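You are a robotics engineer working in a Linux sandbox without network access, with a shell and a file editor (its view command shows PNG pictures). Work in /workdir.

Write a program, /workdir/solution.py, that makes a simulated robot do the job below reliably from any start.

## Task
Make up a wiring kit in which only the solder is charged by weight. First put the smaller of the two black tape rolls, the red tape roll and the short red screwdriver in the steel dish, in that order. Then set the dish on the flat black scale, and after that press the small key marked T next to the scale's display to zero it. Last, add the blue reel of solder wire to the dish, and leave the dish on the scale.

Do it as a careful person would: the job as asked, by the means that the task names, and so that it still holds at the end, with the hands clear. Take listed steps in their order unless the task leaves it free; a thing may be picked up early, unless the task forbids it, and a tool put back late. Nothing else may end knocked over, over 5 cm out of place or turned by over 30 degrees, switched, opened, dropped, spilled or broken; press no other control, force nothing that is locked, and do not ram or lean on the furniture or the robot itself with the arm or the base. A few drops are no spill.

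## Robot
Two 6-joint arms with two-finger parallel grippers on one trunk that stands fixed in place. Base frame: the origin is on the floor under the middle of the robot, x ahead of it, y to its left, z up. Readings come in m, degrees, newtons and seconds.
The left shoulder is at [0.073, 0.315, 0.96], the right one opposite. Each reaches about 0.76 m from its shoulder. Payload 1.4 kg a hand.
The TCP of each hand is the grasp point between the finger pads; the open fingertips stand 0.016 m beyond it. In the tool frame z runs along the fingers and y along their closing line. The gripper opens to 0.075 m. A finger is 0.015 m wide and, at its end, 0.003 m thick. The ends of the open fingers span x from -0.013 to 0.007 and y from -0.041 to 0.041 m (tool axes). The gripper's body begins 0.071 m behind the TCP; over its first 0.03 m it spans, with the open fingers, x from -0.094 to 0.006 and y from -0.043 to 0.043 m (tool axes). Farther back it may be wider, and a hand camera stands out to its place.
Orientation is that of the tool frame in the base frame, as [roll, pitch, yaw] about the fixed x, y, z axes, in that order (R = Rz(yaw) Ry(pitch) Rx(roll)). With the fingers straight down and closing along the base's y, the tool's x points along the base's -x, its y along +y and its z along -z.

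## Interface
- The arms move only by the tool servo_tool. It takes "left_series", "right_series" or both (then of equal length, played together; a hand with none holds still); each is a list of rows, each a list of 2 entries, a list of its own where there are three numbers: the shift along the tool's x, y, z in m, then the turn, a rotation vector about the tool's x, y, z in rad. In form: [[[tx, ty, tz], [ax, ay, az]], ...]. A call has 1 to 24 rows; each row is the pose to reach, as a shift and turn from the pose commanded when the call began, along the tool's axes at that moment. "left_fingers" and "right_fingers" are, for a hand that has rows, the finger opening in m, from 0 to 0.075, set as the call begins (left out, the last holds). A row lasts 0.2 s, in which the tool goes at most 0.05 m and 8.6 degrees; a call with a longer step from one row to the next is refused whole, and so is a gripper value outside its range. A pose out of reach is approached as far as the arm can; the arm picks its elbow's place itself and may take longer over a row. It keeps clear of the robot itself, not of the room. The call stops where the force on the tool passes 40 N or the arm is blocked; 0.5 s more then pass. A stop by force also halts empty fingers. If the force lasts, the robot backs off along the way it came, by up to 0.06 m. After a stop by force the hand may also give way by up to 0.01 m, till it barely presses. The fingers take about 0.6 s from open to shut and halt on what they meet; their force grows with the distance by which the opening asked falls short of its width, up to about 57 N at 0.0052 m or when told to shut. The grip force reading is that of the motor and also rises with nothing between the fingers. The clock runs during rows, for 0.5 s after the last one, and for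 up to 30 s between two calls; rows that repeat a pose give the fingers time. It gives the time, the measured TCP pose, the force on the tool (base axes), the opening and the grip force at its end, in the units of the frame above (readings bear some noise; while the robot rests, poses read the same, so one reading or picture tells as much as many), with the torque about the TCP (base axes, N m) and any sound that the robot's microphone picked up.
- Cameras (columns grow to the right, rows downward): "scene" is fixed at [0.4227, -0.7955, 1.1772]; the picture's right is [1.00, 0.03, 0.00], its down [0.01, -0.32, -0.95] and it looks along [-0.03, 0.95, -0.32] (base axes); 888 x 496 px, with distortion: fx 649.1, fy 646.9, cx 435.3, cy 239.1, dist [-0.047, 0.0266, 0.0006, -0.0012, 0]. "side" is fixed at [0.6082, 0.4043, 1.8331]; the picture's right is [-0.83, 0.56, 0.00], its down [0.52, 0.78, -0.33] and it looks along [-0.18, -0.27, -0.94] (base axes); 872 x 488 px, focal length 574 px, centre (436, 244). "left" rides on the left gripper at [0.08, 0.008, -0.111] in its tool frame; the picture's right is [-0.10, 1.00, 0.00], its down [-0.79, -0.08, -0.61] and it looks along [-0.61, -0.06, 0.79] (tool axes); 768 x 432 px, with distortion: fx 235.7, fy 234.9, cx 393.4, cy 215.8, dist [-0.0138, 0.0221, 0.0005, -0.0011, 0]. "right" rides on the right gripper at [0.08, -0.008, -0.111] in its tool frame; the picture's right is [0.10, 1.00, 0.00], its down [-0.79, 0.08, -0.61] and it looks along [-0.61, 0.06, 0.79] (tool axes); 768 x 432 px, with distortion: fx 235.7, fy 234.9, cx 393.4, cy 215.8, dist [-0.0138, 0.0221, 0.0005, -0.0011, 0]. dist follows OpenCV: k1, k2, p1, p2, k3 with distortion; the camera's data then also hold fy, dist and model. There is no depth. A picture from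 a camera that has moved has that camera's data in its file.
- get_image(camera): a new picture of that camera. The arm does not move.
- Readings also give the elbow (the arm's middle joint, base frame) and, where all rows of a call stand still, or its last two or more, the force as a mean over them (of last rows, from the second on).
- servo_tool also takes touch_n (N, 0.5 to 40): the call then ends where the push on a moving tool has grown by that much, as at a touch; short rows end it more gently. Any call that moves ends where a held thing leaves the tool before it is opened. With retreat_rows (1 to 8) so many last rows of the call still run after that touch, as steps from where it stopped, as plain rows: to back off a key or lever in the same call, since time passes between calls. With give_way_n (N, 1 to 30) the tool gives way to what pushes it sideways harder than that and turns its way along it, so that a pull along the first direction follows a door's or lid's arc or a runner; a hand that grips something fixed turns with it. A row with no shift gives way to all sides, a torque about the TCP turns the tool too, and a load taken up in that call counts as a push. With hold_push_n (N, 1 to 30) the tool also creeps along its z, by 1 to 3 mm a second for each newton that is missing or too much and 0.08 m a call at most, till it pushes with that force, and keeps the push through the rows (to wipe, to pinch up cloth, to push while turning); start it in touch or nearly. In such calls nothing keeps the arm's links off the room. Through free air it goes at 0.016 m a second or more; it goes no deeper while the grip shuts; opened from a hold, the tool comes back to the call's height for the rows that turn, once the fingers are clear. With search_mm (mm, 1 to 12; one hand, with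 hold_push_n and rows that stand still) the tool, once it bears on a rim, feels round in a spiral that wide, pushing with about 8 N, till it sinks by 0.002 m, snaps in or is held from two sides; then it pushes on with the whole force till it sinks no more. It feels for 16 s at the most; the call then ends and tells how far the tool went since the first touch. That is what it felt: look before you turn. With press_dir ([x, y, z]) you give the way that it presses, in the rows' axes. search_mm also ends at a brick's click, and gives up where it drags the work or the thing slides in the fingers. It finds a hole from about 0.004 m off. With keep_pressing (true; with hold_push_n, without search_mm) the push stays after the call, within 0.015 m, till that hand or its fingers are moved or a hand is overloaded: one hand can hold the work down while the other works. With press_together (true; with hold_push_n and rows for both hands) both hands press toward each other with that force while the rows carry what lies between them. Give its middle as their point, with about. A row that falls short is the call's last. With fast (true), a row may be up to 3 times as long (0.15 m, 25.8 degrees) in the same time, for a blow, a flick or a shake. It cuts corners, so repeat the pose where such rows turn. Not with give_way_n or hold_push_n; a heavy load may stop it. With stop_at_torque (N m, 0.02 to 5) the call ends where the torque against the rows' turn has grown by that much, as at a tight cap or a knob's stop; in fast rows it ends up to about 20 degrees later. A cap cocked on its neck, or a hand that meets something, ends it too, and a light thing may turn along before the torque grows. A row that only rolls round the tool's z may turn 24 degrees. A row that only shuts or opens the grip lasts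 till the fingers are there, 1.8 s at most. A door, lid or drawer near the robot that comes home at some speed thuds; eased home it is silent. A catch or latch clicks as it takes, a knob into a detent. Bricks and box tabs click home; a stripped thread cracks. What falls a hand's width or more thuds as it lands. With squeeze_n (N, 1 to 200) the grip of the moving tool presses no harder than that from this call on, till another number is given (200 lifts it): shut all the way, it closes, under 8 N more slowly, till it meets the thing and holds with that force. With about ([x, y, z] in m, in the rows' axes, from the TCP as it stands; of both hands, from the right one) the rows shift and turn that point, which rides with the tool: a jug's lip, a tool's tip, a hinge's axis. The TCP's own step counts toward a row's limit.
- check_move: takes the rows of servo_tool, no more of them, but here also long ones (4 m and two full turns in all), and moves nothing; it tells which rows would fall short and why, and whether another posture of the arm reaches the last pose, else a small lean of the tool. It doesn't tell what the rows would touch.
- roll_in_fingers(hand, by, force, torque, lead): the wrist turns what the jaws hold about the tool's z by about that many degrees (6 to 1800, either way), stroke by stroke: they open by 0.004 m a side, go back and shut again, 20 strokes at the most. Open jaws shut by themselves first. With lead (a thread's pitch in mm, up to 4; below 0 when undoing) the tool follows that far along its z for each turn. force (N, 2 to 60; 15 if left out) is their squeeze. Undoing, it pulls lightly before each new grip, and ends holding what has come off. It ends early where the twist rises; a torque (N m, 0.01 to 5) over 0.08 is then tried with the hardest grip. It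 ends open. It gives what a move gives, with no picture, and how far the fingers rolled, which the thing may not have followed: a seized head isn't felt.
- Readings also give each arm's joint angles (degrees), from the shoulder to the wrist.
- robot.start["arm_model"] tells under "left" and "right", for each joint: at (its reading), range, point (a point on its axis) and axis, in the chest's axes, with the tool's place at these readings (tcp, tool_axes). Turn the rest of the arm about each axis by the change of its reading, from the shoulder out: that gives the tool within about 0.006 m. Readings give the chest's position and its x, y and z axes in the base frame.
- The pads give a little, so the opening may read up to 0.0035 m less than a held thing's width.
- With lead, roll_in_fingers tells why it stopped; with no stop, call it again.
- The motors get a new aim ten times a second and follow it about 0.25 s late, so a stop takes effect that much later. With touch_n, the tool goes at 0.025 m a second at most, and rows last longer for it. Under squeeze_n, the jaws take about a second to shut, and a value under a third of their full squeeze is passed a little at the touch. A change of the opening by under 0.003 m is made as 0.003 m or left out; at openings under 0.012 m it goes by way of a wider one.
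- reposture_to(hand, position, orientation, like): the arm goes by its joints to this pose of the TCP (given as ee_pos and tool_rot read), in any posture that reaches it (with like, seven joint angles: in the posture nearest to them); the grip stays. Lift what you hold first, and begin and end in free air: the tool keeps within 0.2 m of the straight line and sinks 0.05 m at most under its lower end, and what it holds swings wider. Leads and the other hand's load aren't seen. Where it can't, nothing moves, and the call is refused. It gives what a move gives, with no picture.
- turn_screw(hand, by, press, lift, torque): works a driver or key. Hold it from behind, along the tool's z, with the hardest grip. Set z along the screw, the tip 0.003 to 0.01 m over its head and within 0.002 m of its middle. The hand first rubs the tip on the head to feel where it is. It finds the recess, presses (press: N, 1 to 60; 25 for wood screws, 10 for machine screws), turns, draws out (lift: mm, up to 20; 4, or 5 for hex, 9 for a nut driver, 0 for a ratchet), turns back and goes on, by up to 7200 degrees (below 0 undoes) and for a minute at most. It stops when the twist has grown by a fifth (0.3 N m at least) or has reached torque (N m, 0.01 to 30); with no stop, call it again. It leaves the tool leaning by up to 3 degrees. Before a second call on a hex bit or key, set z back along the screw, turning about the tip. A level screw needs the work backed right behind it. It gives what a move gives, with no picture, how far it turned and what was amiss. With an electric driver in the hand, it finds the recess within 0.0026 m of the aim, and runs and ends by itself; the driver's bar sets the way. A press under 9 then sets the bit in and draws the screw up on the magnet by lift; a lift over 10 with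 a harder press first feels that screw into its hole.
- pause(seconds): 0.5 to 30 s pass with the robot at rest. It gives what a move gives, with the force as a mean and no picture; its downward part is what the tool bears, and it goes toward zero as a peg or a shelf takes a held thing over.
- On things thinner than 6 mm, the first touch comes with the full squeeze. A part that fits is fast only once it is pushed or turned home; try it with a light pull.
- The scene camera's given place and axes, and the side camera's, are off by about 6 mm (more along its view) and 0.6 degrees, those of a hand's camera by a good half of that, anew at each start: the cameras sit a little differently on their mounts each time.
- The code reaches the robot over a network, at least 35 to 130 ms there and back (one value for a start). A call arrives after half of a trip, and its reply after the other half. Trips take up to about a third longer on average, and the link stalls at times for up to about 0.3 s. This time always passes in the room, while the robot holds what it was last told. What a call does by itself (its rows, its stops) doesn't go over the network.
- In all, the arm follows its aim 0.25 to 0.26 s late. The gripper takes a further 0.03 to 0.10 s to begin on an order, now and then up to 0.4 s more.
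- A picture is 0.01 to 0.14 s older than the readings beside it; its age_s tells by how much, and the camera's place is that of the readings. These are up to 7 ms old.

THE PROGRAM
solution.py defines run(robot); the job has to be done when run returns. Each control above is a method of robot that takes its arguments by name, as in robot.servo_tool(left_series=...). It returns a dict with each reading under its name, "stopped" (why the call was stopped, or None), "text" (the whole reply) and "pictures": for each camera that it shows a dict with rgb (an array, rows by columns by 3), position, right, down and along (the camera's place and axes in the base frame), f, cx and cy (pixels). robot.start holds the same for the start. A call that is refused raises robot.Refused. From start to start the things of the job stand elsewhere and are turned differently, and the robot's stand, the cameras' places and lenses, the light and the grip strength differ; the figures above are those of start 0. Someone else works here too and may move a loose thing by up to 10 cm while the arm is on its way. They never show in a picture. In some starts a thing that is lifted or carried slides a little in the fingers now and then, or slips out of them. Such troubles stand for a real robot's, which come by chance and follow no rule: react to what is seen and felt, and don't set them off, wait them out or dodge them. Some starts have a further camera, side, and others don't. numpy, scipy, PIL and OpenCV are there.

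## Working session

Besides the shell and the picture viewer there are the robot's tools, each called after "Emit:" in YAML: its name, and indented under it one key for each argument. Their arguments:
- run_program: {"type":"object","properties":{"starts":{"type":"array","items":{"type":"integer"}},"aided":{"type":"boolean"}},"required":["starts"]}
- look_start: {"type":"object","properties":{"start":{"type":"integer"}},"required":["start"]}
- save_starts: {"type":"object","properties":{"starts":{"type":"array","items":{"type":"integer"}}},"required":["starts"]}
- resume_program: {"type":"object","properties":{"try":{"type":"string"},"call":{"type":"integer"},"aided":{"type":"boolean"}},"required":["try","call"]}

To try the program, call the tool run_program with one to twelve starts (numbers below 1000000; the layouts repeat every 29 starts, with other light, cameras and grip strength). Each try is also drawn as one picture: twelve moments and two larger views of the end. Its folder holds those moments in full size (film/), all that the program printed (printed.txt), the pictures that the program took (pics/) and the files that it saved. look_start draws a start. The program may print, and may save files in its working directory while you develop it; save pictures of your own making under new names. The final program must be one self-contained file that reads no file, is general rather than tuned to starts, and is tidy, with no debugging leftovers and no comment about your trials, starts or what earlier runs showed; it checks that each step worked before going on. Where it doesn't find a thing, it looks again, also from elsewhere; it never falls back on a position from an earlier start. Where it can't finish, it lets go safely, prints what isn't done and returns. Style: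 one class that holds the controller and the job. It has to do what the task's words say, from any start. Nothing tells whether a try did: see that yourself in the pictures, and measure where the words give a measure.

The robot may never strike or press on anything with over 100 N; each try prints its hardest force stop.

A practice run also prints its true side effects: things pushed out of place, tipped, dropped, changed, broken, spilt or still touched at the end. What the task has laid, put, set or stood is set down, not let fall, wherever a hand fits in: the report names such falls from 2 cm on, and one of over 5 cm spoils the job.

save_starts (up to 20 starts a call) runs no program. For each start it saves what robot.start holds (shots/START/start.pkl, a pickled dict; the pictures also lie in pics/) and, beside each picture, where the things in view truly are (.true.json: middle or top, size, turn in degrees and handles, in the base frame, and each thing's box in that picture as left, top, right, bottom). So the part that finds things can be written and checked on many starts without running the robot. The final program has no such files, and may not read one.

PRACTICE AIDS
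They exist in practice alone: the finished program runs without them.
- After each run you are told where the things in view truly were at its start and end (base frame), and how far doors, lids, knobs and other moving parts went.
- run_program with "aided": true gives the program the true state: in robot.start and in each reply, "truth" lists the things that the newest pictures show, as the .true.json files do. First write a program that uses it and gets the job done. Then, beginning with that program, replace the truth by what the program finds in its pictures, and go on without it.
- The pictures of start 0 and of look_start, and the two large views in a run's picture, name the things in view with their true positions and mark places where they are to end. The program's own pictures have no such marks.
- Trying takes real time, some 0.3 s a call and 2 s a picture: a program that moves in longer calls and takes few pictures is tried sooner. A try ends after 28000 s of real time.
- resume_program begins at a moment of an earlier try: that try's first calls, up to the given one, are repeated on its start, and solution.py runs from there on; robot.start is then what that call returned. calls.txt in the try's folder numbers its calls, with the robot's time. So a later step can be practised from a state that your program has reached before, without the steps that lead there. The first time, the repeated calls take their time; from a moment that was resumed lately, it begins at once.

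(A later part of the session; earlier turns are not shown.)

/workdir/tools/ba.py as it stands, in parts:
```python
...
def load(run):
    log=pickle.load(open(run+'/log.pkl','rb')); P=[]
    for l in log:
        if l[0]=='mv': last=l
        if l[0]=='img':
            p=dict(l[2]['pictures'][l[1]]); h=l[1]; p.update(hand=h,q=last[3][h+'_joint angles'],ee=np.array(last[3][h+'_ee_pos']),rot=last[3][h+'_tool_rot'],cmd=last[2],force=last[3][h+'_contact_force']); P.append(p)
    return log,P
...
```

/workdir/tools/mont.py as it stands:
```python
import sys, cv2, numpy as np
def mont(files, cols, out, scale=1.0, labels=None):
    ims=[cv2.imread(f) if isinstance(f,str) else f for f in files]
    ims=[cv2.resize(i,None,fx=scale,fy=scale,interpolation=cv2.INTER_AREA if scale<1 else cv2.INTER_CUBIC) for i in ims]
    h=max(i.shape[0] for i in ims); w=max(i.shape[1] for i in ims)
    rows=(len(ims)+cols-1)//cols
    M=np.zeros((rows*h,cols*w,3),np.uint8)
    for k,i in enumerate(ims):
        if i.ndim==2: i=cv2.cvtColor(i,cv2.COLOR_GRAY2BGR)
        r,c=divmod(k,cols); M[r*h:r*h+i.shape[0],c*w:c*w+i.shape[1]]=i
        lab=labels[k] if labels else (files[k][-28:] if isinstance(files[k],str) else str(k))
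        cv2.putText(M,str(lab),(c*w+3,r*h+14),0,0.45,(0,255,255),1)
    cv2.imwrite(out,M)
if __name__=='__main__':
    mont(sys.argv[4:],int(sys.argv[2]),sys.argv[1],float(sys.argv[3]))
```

View /workdir/view/b.png

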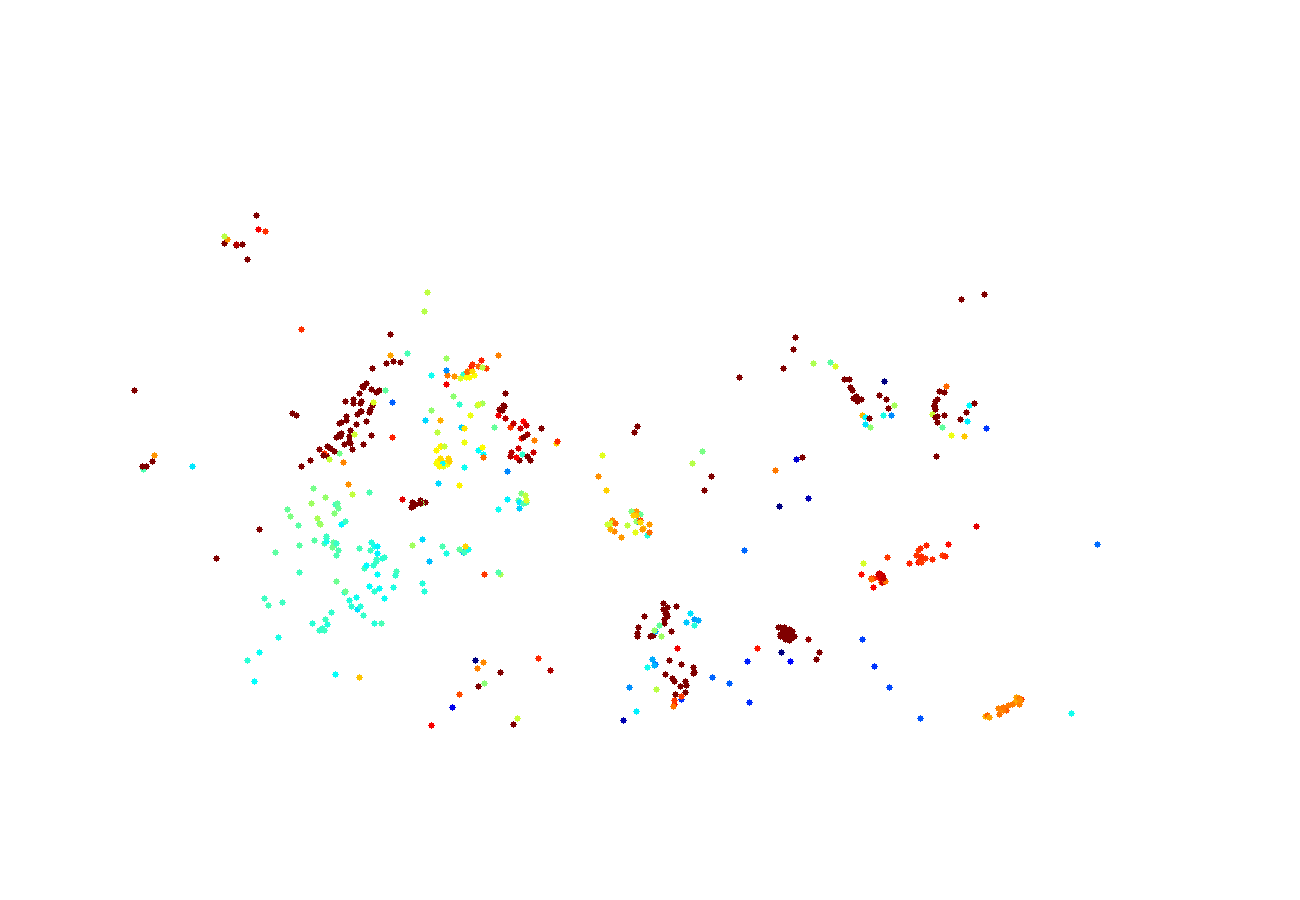

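```bash
cd /workdir; cat > tools/fr.py <<'E'
import sys; sys.path.insert(0,'/workdir/tools')
from ba import *; from kin import Arm
np.set_printoptions(linewidth=200,suppress=True,precision=2)
for run in ('runs/005_start0','runs/005_start7'):
    log,P=load(run); prev={}
    for l in log:
        if l[0]!='mv': continue
        h=l[1]; arm=Arm(log[0][1]['arm_model'][h]); r=l[3]; q=np.array(r[h+'_joint angles']); t,R=arm.fk(q)
        Rr=Ro.from_euler('xyz',r[h+'_tool_rot'],degrees=True).as_matrix(); et=np.array(r[h+'_ee_pos'])-t
        qr,_=arm.ik(np.array(r[h+'_ee_pos']),Rr,q); qc,e=arm.ik(l[2][0],l[2][1].as_matrix(),q)
        if h in prev and (run[-1]=='0'): print(h[0],'fk',(et*1e3).round(1),np.degrees(Ro.from_matrix(Rr@R.T).as_rotvec()).round(1),'lag',np.delete(qr-qc,2),'mv',np.delete(q-prev[h],2).round(0),r['stopped'] or '')
        prev[h]=q
print(l[3]['text'][:50]); 
for l in log:
    if l[0]=='mv' and ('short' in l[3]['text'] or 'clear' in l[3]['text']): print([x for x in l[3]['text'].split('\n') if 'short' in x or 'clear' in x])
log,P=load('runs/005_start0')
for l in log:
    if l[0]=='mv' and ('short' in l[3]['text'] or 'clear' in l[3]['text']): print([x for x in l[3]['text'].split('\n') if 'short' in x or 'clear' in x])
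for s in range(0,29,4):
    d=pickle.load(open(f'shots/{s}/start.pkl','rb'))
    for h in('left','right'):
        p=d['pictures'][h]; Rr=Ro.from_euler('xyz',d[h+'_tool_rot'],degrees=True).as_matrix()
        print(s,h,p['rgb'].shape,p['f'],p['cx'],p['cy'],p.get('dist'),(Rr.T@(p['position']-d[h+'_ee_pos'])*1e3).round(1),(Rr.T@p['along']).round(3))
E
python3 tools/fr.py; python3 tools/mont.py view/a.png 5 0.47 shots/{0..28}/pics/000_right.png
```

```text
l fk [ 0.   0.3 -0.3] [ 0.  0. -0.] lag [ 0.04 -0.64  0.44 -0.4  -0.06  0.04] mv [ -6.  16. -20.   4.   0.  -6.] 
l fk [ 0.1 -0.   0.1] [-0.1  0.  -0. ] lag [-0.17 -0.38 -0.02 -0.19 -0.25 -0.57] mv [ 11.  12. -14.   2.  -0.  11.] 
l fk [ 0.3 -0.2  0. ] [-0.1 -0.1 -0. ] lag [-0.23 -0.78 -0.34  0.34 -0.26 -0.53] mv [  0.   5.   4. -10.   0.   0.] 
l fk [ 0.2  0.2 -0.3] [-0.1  0.   0.1] lag [-0.48 -0.95  0.25  0.1  -0.25 -0.38] mv [  2.  12. -19.   2.  -0.   3.] 
l fk [ 0.2 -0.1  0.4] [-0.1 -0.1  0. ] lag [-0.35 -0.89 -0.05  0.55 -0.25 -0.45] mv [ 0.  4.  2. -5.  0.  0.] 
l fk [ 0.1 -0.6  0.2] [ 0.   0.1 -0. ] lag [-0.24  0.92 -0.56  0.39 -0.04  0.17] mv [  3.  -5.   1.   2.   0. -27.] 
l fk [ 0.2  0.1 -0.6] [-0.   0.1 -0. ] lag [ 0.18  1.15 -0.15  0.01  0.04 -0.64] mv [-7. -1. -2.  1. -1. 52.] 
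l fk [-0.3 -0.3  0.2] [0. 0. 0.] lag [-0.3   1.25 -0.89  0.92  0.36  0.14] mv [  2.  -3.   6. -22.  -0. -26.] 
l fk [-0.3 -0.1 -0.6] [-0.  0.  0.] lag [-0.39 -1.11  0.21  0.6  -0.01 -0.21] mv [  1.   3.   9. -26.  -0.   1.] 
l fk [-0.3  0.  -0.3] [-0.  0.  0.] lag [ 0.34  0.72  1.19 -0.72  0.13  0.56] mv [ -1.  -9. -10.  37.   0.  -1.] 
l fk [-0.5  0.1 -0.5] [-0.   0.2 -0. ] lag [-0.14  0.91 -0.19 -0.04 -0.22  0.36] mv [  9. -10.  22.  11.   1. -61.] 
l fk [-0.3 -0.1 -0.2] [-0.   0.1 -0. ] lag [ 0.27  0.76 -0.21  0.17 -0.13 -0.43] mv [ -9.  -5.   8.  -2.   0. 130.] 
l fk [-0.  -0.1 -0.3] [-0.  0.  0.] lag [-0.1  -0.23  0.06 -0.24  0.11  0.3 ] mv [ 20.  10. -23.   6.   0. -69.] 
l fk [ 0.   0.2 -0.1] [ 0.  0. -0.] lag [-0.28  0.04 -0.85  0.81  0.01  0.02] mv [15.  4. -8. -6. -0.  0.] 
l fk [0.2 0.2 0.6] [-0.1 -0.1 -0.1] lag [-0.16 -0.64 -0.08  0.81 -0.5  -0.42] mv [ 10.   5.  -2. -12.   1.   4.] 
l fk [-0.1  0.1  0.1] [ 0.1 -0.  -0. ] lag [ 0.3   0.98  0.51 -0.99 -0.07  0.3 ] mv [-19. -18.  19.  14.  -0.   1.] 
l fk [-0.1 -0.   0.2] [-0.   0.   0.1] lag [ 0.22  0.23  0.24 -0.66 -0.3   0.42] mv [-46. -32.  36.   5.  -1. -26.] 
r fk [ 0.2 -0.1 -0.1] [-0.  -0.1  0. ] lag [-0.23 -0.88  1.29 -0.87  0.23 -0.33] mv [ 16.  26. -26.  -0.  -0.  16.] 
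r fk [ 0.1 -0.3  0.1] [-0.1  0.   0. ] lag [-0.2  -1.31  1.56 -0.83  0.27  0.2 ] mv [  1.  21. -25.   4.   0.  -9.] 
r fk [-0.2 -0.2  0.4] [0. 0. 0.] lag [-0.12 -0.79  0.59  0.3   0.1   0.38] mv [ 4.  9.  0. -8. -0. -6.] 
r fk [-0.  -0.2  0.5] [0. 0. 0.] lag [-0.02 -0.1  -0.88  1.18 -0.23 -0.11] mv [  2.   3.  -2. -11.   0.   1.] 
r fk [-0.2  0.4  0.5] [ 0.1 -0.1  0.1] lag [ 0.13  0.92 -0.19  0.17  0.19 -0.45] mv [-2. -9. 10.  5.  0. 47.] 
r fk [-0.3  0.3  0.2] [0. 0. 0.] lag [-0.23  1.31 -1.12  0.7  -0.42  0.17] mv [  9.   3.  -4.   7.  -1. -90.] 
r fk [ 0.  -0.4 -0.3] [-0.1  0.  -0.1] lag [-0.22 -1.    0.98 -0.6  -0.45 -0.42] mv [  8.  13. -27.   2.   0.  43.] 
r fk [ 0.3 -0.2  0.1] [ 0. -0.  0.] lag [-4.84 -0.55  3.96  1.75 -0.87 -0.16] mv [  6.   5. -17.   6.   0.   1.] 
r fk [ 0.1 -0.3 -0.1] [0. 0. 0.] lag [-11.6   -2.7    4.    14.83  -0.19   2.01] mv [ 1.  1. -2.  0.  0.  0.] 
r fk [ 0.2 -0.   0.3] [-0.  -0.  -0.1] lag [-7.18 -5.58 13.47  0.12  1.24 -1.21] mv [-10. -21.  30.   5.   3.   7.] Traceback (most recent call last):
  File "/workdir/tools/fr.py", line 13, in <module>
    print(l[3]['text'][:50]);
          ~^^^
IndexError: tuple index out of range
```

View /workdir/view/a.png

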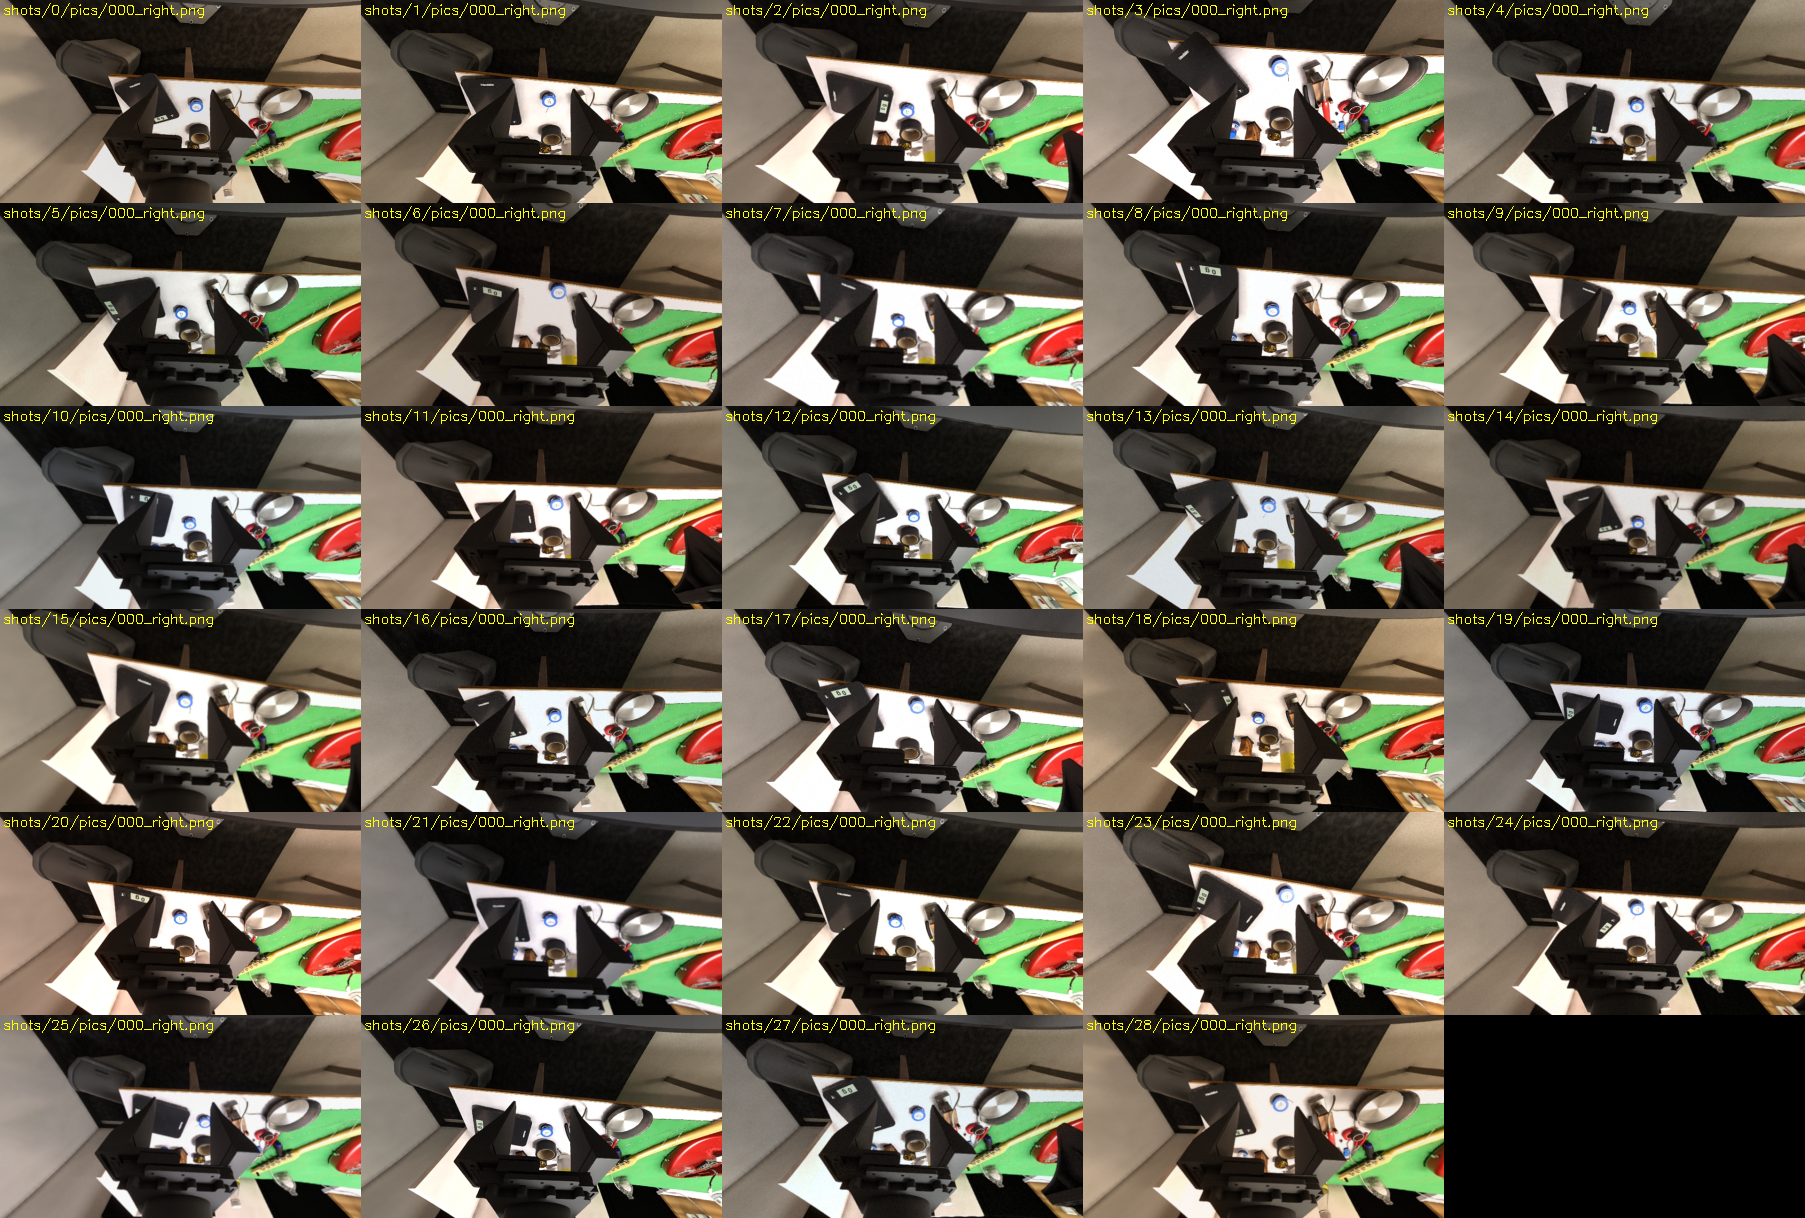

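```bash
cd /workdir; python3 - <<'E'
import sys; sys.path.insert(0,'/workdir/tools')
from ba import *
np.set_printoptions(linewidth=200,suppress=True,precision=3)
log,P=load('runs/005_start0')
for l in log:
    if l[0]=='mv':
        k=[x for x in l[3]['text'].split('\n') if not any(a in x for a in('_ee_','_tool_','_force','_torque','_gap','angles','elbow','chest','time_s','allow'))]
        if k: print(k)
for s in range(0,29,5):
    d=pickle.load(open(f'shots/{s}/start.pkl','rb'))
    for h in('left','right'):
        p=d['pictures'][h]; Rr=Ro.from_euler('xyz',d[h+'_tool_rot'],degrees=True).as_matrix()
        print(s,h,p['rgb'].shape,p['f'],p['cx'],p['cy'],p.get('dist'),(Rr.T@(p['position']-d[h+'_ee_pos'])*1e3).round(1),(Rr.T@p['along']).round(3))
E
cat > solution.py <<'E'
import os, pickle, numpy as np
from scipy.spatial.transform import Rotation as Ro
def pose(yaw,lean,roll=0):
    return (Ro.from_euler('z',yaw,degrees=True)*Ro.from_euler('y',180-lean,degrees=True)*Ro.from_euler('z',roll,degrees=True))
def run(robot):
    log=[('start',robot.start)]; cmd={}; out=open('out.txt','w')
    def extra(r): return [x for x in r['text'].split('\n') if not any(a in x for a in('_ee_','_tool_','_force','_torque','_gap','angles','elbow','chest','time_s','allow'))]
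    def rep(h,p,R):
        r=robot.reposture_to(hand=h,position=list(p),orientation=list(R.as_euler('xyz',degrees=True))); cmd[h]=(np.array(p),R); log.append(('mv',h,cmd[h],r))
    def mv(h,q,R2=None,pic=False,hold=0,step=0.025,**k):
        p,R=cmd[h]; q=np.array(q); R2=R if R2 is None else R2
        t=R.inv().apply(q-p); w=(R.inv()*R2).as_rotvec()
        n=min(20,int(max(np.linalg.norm(t)/step,np.linalg.norm(w)/0.1))+1)
        rows=[[list(t*k/n),list(w*k/n)] for k in range(1,n+1)]
        r=robot.servo_tool(**{h+'_series':rows+[rows[-1]]*hold},**k); cmd[h]=(q,R2); log.append(('mv',h,cmd[h],r))
        print(h[0],r['time_s'],q.round(4),np.round((r[h+'_ee_pos']-q)*1000,1),r[h+'_contact_force'],r[h+'_finger_gap'],r[h+'_gripper_force'],r['stopped'],extra(r),k,file=out,flush=True)
        if pic: log.append(('img',h,robot.get_image(camera=h)))
        return r
    rep('right',[0.25,-0.3,0.99],pose(0,0)); rep('left',[0.32,0.35,0.98],pose(0,0))
    mv('left',[0.5,0.44,0.86],pose(15,15))
    mv('left',[0.5,0.44,0.86],hold=2)
    for z in (0.85,0.84,0.837,0.834,0.831,0.834,0.837,0.84,0.843,0.846,0.849,0.852,0.855): mv('left',[0.5,0.44,z])
    for y in (0.442,0.444,0.446,0.448,0.446,0.444,0.442,0.44): mv('left',[0.5,y,0.855])
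    for g in (0.05,0.03,0.0): mv('left',[0.5,0.44,0.855],hold=3,pic=True,left_fingers=g)
    mv('left',[0.5,0.44,0.80])
    for z in np.arange(0.79,0.745,-0.004): mv('left',[0.5,0.44,z])
    mv('left',[0.5,0.44,0.80])
    r=mv('left',[0.5,0.44,0.74],step=0.004,touch_n=4)
    mv('left',[0.5,0.44,0.74],hold=1)
    mv('left',[0.5,0.44,0.80])
    r=mv('left',[0.5,0.44,0.74],step=0.004,touch_n=2)
    mv('left',[0.5,0.44,0.74],hold=1)
    mv('left',[0.5,0.44,0.86],left_fingers=0.075)
    rep('left',[0.36,0.16,0.98],pose(0,0)); 
    for q,a in (([0.36,-0.08,0.97],(60,20,0)),([0.30,-0.06,0.97],(70,30,0))):
        rep('right',q,pose(*a)); log.append(('img','right',robot.get_image(camera='right')))
    pickle.dump(log,open('log.pkl','wb'))
E
```

```text
["right hand out of reach, approached as far as the arm can: row 3 (row 3: the arm can't take that pose from this posture; short by 0.006 m and 1.0 degrees)"]
["right hand out of reach, approached as far as the arm can: row 1 (row 1: the arm can't take that pose from this posture; short by 0.012 m and 1.0 degrees)"]
['right hand out of reach, approached as far as the arm can: row 7 (row 7: joint 4 at its end (1 is at the shoulder); short by 0.011 m and 2.0 degrees)']
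0 left (432, 768, 3) 235.7 393.4 215.8 [-0.014  0.022  0.001 -0.001  0.   ] [  80.7    9.1 -110.7] [-0.608 -0.059  0.791]
0 right (432, 768, 3) 235.7 393.4 215.8 [-0.014  0.022  0.001 -0.001  0.   ] [  79.8   -8.9 -111.1] [-0.608  0.06   0.792]
5 left (432, 768, 3) 235.7 393.4 215.8 [-0.014  0.022  0.001 -0.001  0.   ] [  81.6    8.3 -110.7] [-0.61 -0.06  0.79]
5 right (432, 768, 3) 235.7 393.4 215.8 [-0.014  0.022  0.001 -0.001  0.   ] [  80.    -8.  -111.2] [-0.61   0.059  0.79 ]
10 left (432, 768, 3) 235.7 393.4 215.8 [-0.014  0.022  0.001 -0.001  0.   ] [  81.3    6.6 -110.9] [-0.61 -0.06  0.79]
10 right (432, 768, 3) 235.7 393.4 215.8 [-0.014  0.022  0.001 -0.001  0.   ] [  80.2   -6.5 -111.1] [-0.61  0.06  0.79]
15 left (432, 768, 3) 235.7 393.4 215.8 [-0.014  0.022  0.001 -0.001  0.   ] [  81.9    7.1 -110.9] [-0.611 -0.059  0.79 ]
15 right (432, 768, 3) 235.7 393.4 215.8 [-0.014  0.022  0.001 -0.001  0.   ] [  79.7   -7.3 -111.5] [-0.611  0.06   0.789]
20 left (432, 768, 3) 235.7 393.4 215.8 [-0.014  0.022  0.001 -0.001  0.   ] [  79.1    6.9 -111.1] [-0.609 -0.059  0.791]
20 right (432, 768, 3) 235.7 393.4 215.8 [-0.014  0.022  0.001 -0.001  0.   ] [  81.4   -7.  -111.1] [-0.61   0.061  0.79 ]
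25 left (432, 768, 3) 235.7 393.4 215.8 [-0.014  0.022  0.001 -0.001  0.   ] [  82.     7.5 -111.1] [-0.608 -0.062  0.791]
25 right (432, 768, 3) 235.7 393.4 215.8 [-0.014  0.022  0.001 -0.001  0.   ] [  79.5   -7.8 -111.1] [-0.608  0.058  0.792]
```

Emit:
run_program:
  starts: [0]
  aided: true

```text
start 0: the program ran to its end; ended at 54 s after 56 calls; force stops 0; side effects: none; picture: runs/006_start0/film.png
truly, at the start (base frame, m): insulating tape middle [0.543, 0.308, 0.786], turned -90.0 degrees; steel parts dish middle [0.424, 0.327, 0.783], turned -92.0 degrees; insulating tape middle [0.552, 0.295, 0.768], turned -90.0 degrees; short screwdriver middle [0.732, 0.303, 0.77], turned -99.0 degrees; kitchen scale middle [0.462, -0.168, 0.769], turned 115.0 degrees; kitchen scale tare button middle [0.517, -0.082, 0.779], slid to -0.0 (shut 0.0, open 0.002); solder reel middle [0.458, 0.009, 0.783], turned -106.0 degrees; handle rest middle [0.439, 0.13, 0.808], turned -152.0 degrees; guitar string middle [0.501, 0.509, 0.767]; guitar string middle [0.502, 0.577, 0.777]; soldering iron middle [0.559, 0.195, 0.837], turned 28.0 degrees; slip-joint pliers handle middle [0.545, 0.146, 0.768], turned to 0.0 degrees (shut 0.0, open 28.0); guitar string middle [0.543, 0.591, 0.776]; guitar string middle [0.488, 0.753, 0.815]; slip-joint pliers middle [0.555, 0.172, 0.768], turned -155.0 degrees; guitar string middle [0.491, 0.757, 0.813]
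truly, at the end (base frame, m): insulating tape middle [0.543, 0.308, 0.786], turned -90.0 degrees; steel parts dish middle [0.424, 0.327, 0.783], turned -92.0 degrees; insulating tape middle [0.552, 0.295, 0.768], turned -90.0 degrees; short screwdriver middle [0.732, 0.303, 0.77], turned -99.0 degrees; kitchen scale middle [0.462, -0.168, 0.769], turned 115.0 degrees; kitchen scale tare button middle [0.517, -0.082, 0.779], slid to -0.0 (shut 0.0, open 0.002); solder reel middle [0.458, 0.009, 0.783], turned -106.0 degrees; handle rest middle [0.439, 0.13, 0.808], turned -152.0 degrees; soldering iron middle [0.559, 0.195, 0.837], turned 28.0 degrees; slip-joint pliers middle [0.555, 0.172, 0.768], turned -155.0 degrees; slip-joint pliers handle middle [0.545, 0.146, 0.768], turned to 0.0 degrees (shut 0.0, open 28.0); tape scrap middle [0.597, 0.282, 0.766], turned -90.0 degrees; cloth tape middle [0.629, 0.046, 0.784], turned -90.0 degrees; lid middle [0.714, 0.152, 0.988], turned -152.0 degrees; long spring middle [0.656, 0.117, 0.764], turned -55.0 degrees; long-nose pliers handle middle [0.599, 0.348, 0.766], turned to -0.0 degrees (shut 0.0, open 28.0)
truly, parts that move: kitchen scale tare button slides from 0 (shut) to 2 (open) mm: -0 at the start, -0 to -0 on the way, -0 at the end; slip-joint pliers handle turns from 0 (shut) to 28 (open) degrees: 0 at the start, 0 to 0 on the way, 0 at the end; long-nose pliers handle turns from 0 (shut) to 28 (open) degrees: -0 at the start, -0 to -0 on the way, -0 at the end; sixth tuner key turns from 0 (shut) to 360 (open) degrees: -0 at the start, -0 to -0 on the way, -0 at the end; fifth tuner key turns from 0 (shut) to 360 (open) degrees: -0 at the start, -0 to -0 on the way, -0 at the end
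```

```bash
cd /workdir; cat runs/006_start0/out.txt;  python3 tools/mont.py view/a.png 2 1.1 $(ls runs/006_start0/pics/*_{left,right}.png | grep -v 000_ | tail -4)
```

```text
l 5.5 [0.5  0.44 0.86] [-4.1 -1.2  2.4] [-9.8, -3.8, -1.1] 0.075 0.1 None [] {}
l 6.7 [0.5  0.44 0.86] [-3.9 -1.3  2.5] [-3.6, -1.6, 0.0] 0.075 0.0 None ['left_mean force: [-3.04, -1.11, 0.02]', 'right_mean force: [2.8, 0.26, 1.52]'] {}
l 7.6 [0.5  0.44 0.85] [ 0.2 -0.5  6.6] [0.6, 0.5, 2.7] 0.075 0.3 None [] {}
l 8.4 [0.5  0.44 0.84] [0.2 0.2 7.9] [-0.1, -0.5, 1.1] 0.075 0.1 None [] {}
l 9.2 [0.5   0.44  0.837] [0.2 0.3 8.6] [0.6, 0.0, 1.8] 0.075 0.0 None [] {}
l 10.0 [0.5   0.44  0.834] [0.3 0.  7.8] [-0.2, 1.0, 1.4] 0.075 0.1 None [] {}
l 10.9 [0.5   0.44  0.831] [1.  0.5 6.2] [-0.4, -1.2, 2.0] 0.075 0.0 None [] {}
l 11.7 [0.5   0.44  0.834] [1.  0.5 3.3] [-2.7, -1.3, 0.8] 0.075 0.1 None [] {}
l 12.5 [0.5   0.44  0.837] [-0.2 -0.2  0.6] [-3.7, -1.7, -0.3] 0.075 0.1 None [] {}
l 13.5 [0.5  0.44 0.84] [-0.5 -1.6 -1.4] [-8.7, -2.8, -1.2] 0.075 0.0 None [] {}
l 14.3 [0.5   0.44  0.843] [ 0.  -0.6 -1.7] [-4.2, -1.6, -0.7] 0.075 0.0 None [] {}
l 15.2 [0.5   0.44  0.846] [-1.1 -0.4 -4. ] [-1.4, -0.8, -1.2] 0.075 0.0 None [] {}
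l 16.0 [0.5   0.44  0.849] [-0.1  0.  -3.7] [3.4, 0.7, -0.1] 0.075 0.1 None [] {}
l 16.8 [0.5   0.44  0.852] [-1.6 -0.7 -5.9] [-2.3, -1.1, -1.3] 0.075 0.0 None [] {}
l 17.6 [0.5   0.44  0.855] [-1.7 -1.3 -7. ] [-3.7, -0.4, -2.5] 0.075 0.0 None [] {}
l 18.5 [0.5   0.442 0.855] [-1.  -2.4 -5.8] [-1.5, -0.2, -1.4] 0.075 0.1 None [] {}
l 19.3 [0.5   0.444 0.855] [ 0.7 -1.7 -2.6] [-2.6, -1.5, -0.9] 0.075 0.1 None [] {}
l 20.1 [0.5   0.446 0.855] [ 0.4 -1.6 -2.4] [-2.9, -2.6, -0.7] 0.075 0.1 None [] {}
l 20.9 [0.5   0.448 0.855] [ 0.2 -1.3 -1.8] [-2.5, -1.4, -1.8] 0.075 0.1 None [] {}
l 21.8 [0.5   0.446 0.855] [ 0.3  0.3 -1.6] [3.2, 1.1, -0.8] 0.075 0.1 None [] {}
l 22.6 [0.5   0.444 0.855] [ 0.6  1.3 -1.5] [1.4, 1.0, -0.3] 0.075 0.1 None [] {}
l 23.4 [0.5   0.442 0.855] [ 0.3  2.2 -2.4] [-0.5, 0.7, -0.5] 0.075 0.1 None [] {}
l 24.2 [0.5   0.44  0.855] [-1.   2.9 -3.3] [10.6, 4.1, -0.1] 0.075 0.0 None [] {}
l 25.9 [0.5   0.44  0.855] [-1.7  2.1 -5.6] [4.4, 2.6, -0.5] 0.0499 0.0 None ['left_mean force: [5.44, 2.34, -0.35]', 'right_mean force: [2.08, 0.2, 0.74]'] {'left_fingers': 0.05}
l 27.8 [0.5   0.44  0.855] [-3.   1.4 -5.4] [2.8, 1.1, -0.4] 0.03 0.1 None ['left_mean force: [2.29, 1.06, -0.91]', 'right_mean force: [2.09, 0.4, 0.88]'] {'left_fingers': 0.03}
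l 29.6 [0.5   0.44  0.855] [-3.   1.5 -5.3] [3.5, 2.2, -0.7] 0.0 43.5 None ['left_mean force: [3.07, 1.31, -0.7]', 'right_mean force: [2.03, 0.26, 0.82]'] {'left_fingers': 0.0}
l 30.9 [0.5  0.44 0.8 ] [2.1 3.1 7. ] [-2.0, 0.9, 1.8] 0.0 43.9 None [] {}
l 31.8 [0.5  0.44 0.79] [2.9 2.9 6.8] [0.6, 1.4, 1.5] 0.0 43.3 None [] {}
l 32.6 [0.5   0.44  0.786] [3.2 3.2 7.3] [0.0, 0.4, 2.6] 0.0 43.6 None [] {}
l 33.4 [0.5   0.44  0.782] [3.7 3.3 6.4] [-1.4, 0.1, 1.9] 0.0 43.5 None [] {}
l 34.2 [0.5   0.44  0.778] [2.  2.4 6.5] [-0.6, 1.3, 2.3] 0.0 44.2 None [] {}
l 35.1 [0.5   0.44  0.774] [3.  2.8 7.2] [-1.0, 0.5, 2.4] 0.0 44.1 None [] {}
l 35.9 [0.5  0.44 0.77] [ 3.   2.8 10.8] [-2.8, -0.9, 3.9] 0.0 43.5 None [] {}
l 36.8 [0.5   0.44  0.766] [ 2.7  2.7 14.7] [-2.2, 0.8, 5.9] 0.0 44.2 None [] {}
l 37.6 [0.5   0.44  0.762] [ 2.7  2.7 18.3] [-2.5, -0.9, 7.8] 0.0 43.7 None [] {}
l 38.4 [0.5   0.44  0.758] [ 2.7  2.9 22.1] [-4.3, -0.2, 9.5] 0.0 43.3 None [] {}
l 39.2 [0.5   0.44  0.754] [ 2.8  2.6 25.9] [-4.0, -0.5, 10.6] 0.0 43.4 None [] {}
l 40.1 [0.5  0.44 0.75] [ 2.8  2.9 29.7] [-1.1, 1.0, 11.7] 0.0 44.2 None [] {}
l 40.9 [0.5   0.44  0.746] [ 3.   3.1 33.3] [-3.1, -0.7, 13.6] 0.0 43.7 None [] {}
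l 42.1 [0.5  0.44 0.8 ] [ -6.1  -0.4 -13.4] [-0.9, 0.0, -3.2] 0.0 44.0 None [] {}
l 43.8 [0.5  0.44 0.74] [ 0.4  2.2 46.2] [1.6, 1.1, -0.7] 0.0 43.5 stopped in row 5 (left hand): the force on the tool changed by as much as was asked; the commanded pose now lies on the row's line, as far along as the tool got ["stopped in row 5 (left hand): the force on the tool changed by as much as was asked; the commanded pose now lies on the row's line, as far along as the tool got"] {'touch_n': 4}
l 44.8 [0.5  0.44 0.74] [ 0.2  2.3 45.9] [-0.9, 0.6, 1.1] 0.0 43.8 None ['left_mean force: [-1.24, -0.37, 0.39]', 'right_mean force: [0.14, 0.01, -0.2]'] {}
l 46.0 [0.5  0.44 0.8 ] [-1.7 -0.3 37. ] [-3.1, 0.1, -2.2] 0.0 43.5 None [] {}
l 47.1 [0.5  0.44 0.74] [-2.   0.5 96.8] [0.0, -0.2, 0.6] 0.0 43.7 stopped in row 2 (left hand): the force on the tool changed by as much as was asked; the commanded pose now lies on the row's line, as far along as the tool got ["stopped in row 2 (left hand): the force on the tool changed by as much as was asked; the commanded pose now lies on the row's line, as far along as the tool got"] {'touch_n': 2}
l 48.1 [0.5  0.44 0.74] [-2.   0.4 96.8] [-0.2, -1.1, -0.2] 0.0 43.9 None ['left_mean force: [-0.3, -0.08, -0.02]', 'right_mean force: [-0.02, -0.02, -0.27]'] {}
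l 49.7 [0.5  0.44 0.86] [-0.6  0.4 93.9] [3.1, 1.1, 1.1] 0.0748 0.0 None [] {'left_fingers': 0.075}
```

View /workdir/view/a.png

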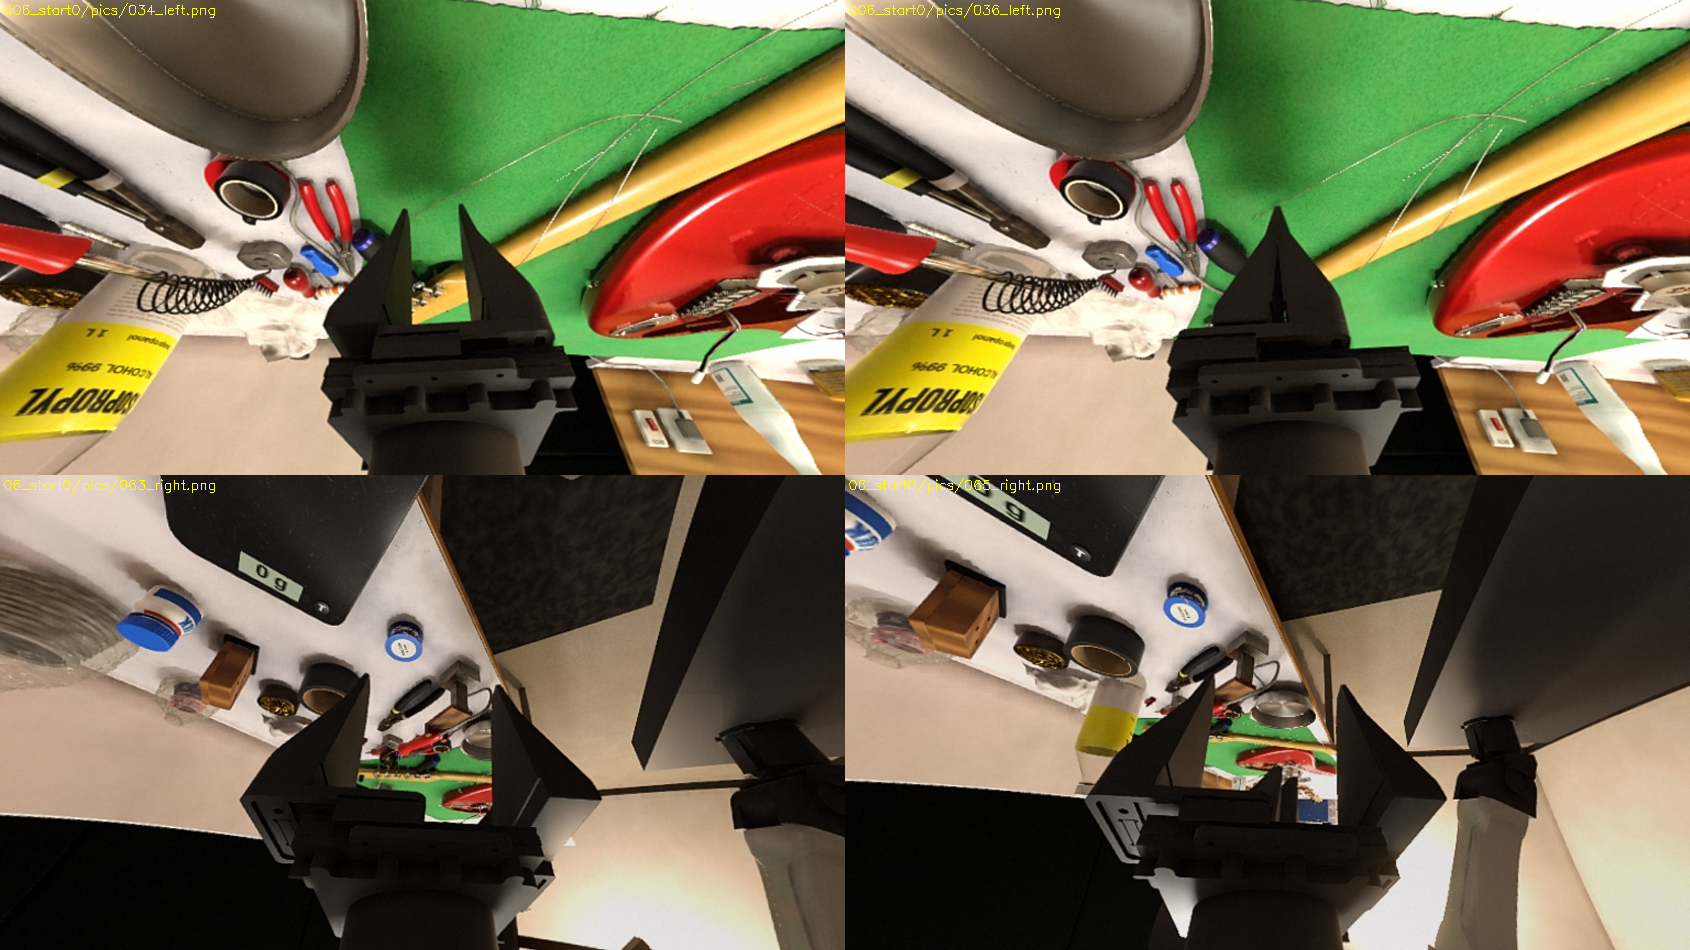

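```bash
cd /workdir; cat > tools/tips.py <<'E'
import sys; sys.path.insert(0,'/workdir/tools')
from ba import *; from mont import mont; import glob
np.set_printoptions(linewidth=200,suppress=True,precision=1)
ims=[]
for run in ['runs/005_start0','runs/005_start7','runs/004_start2','runs/004_start3','runs/004_start9']:
  for h in ('left','right'):
    F=sorted(glob.glob(f'{run}/pics/*_{h}.png'))
    if len(F)<5: continue
    A=np.array([cv2.imread(f).max(2) for f in F]).astype('float32'); m=np.percentile(A,80,axis=0)
    ims.append(cv2.resize(m[165:250,310:480].astype('uint8'),None,fx=4,fy=4,interpolation=cv2.INTER_CUBIC))
mont(ims,2,'view/a.png')
E
python3 tools/tips.py
```

```text
(no output)
```

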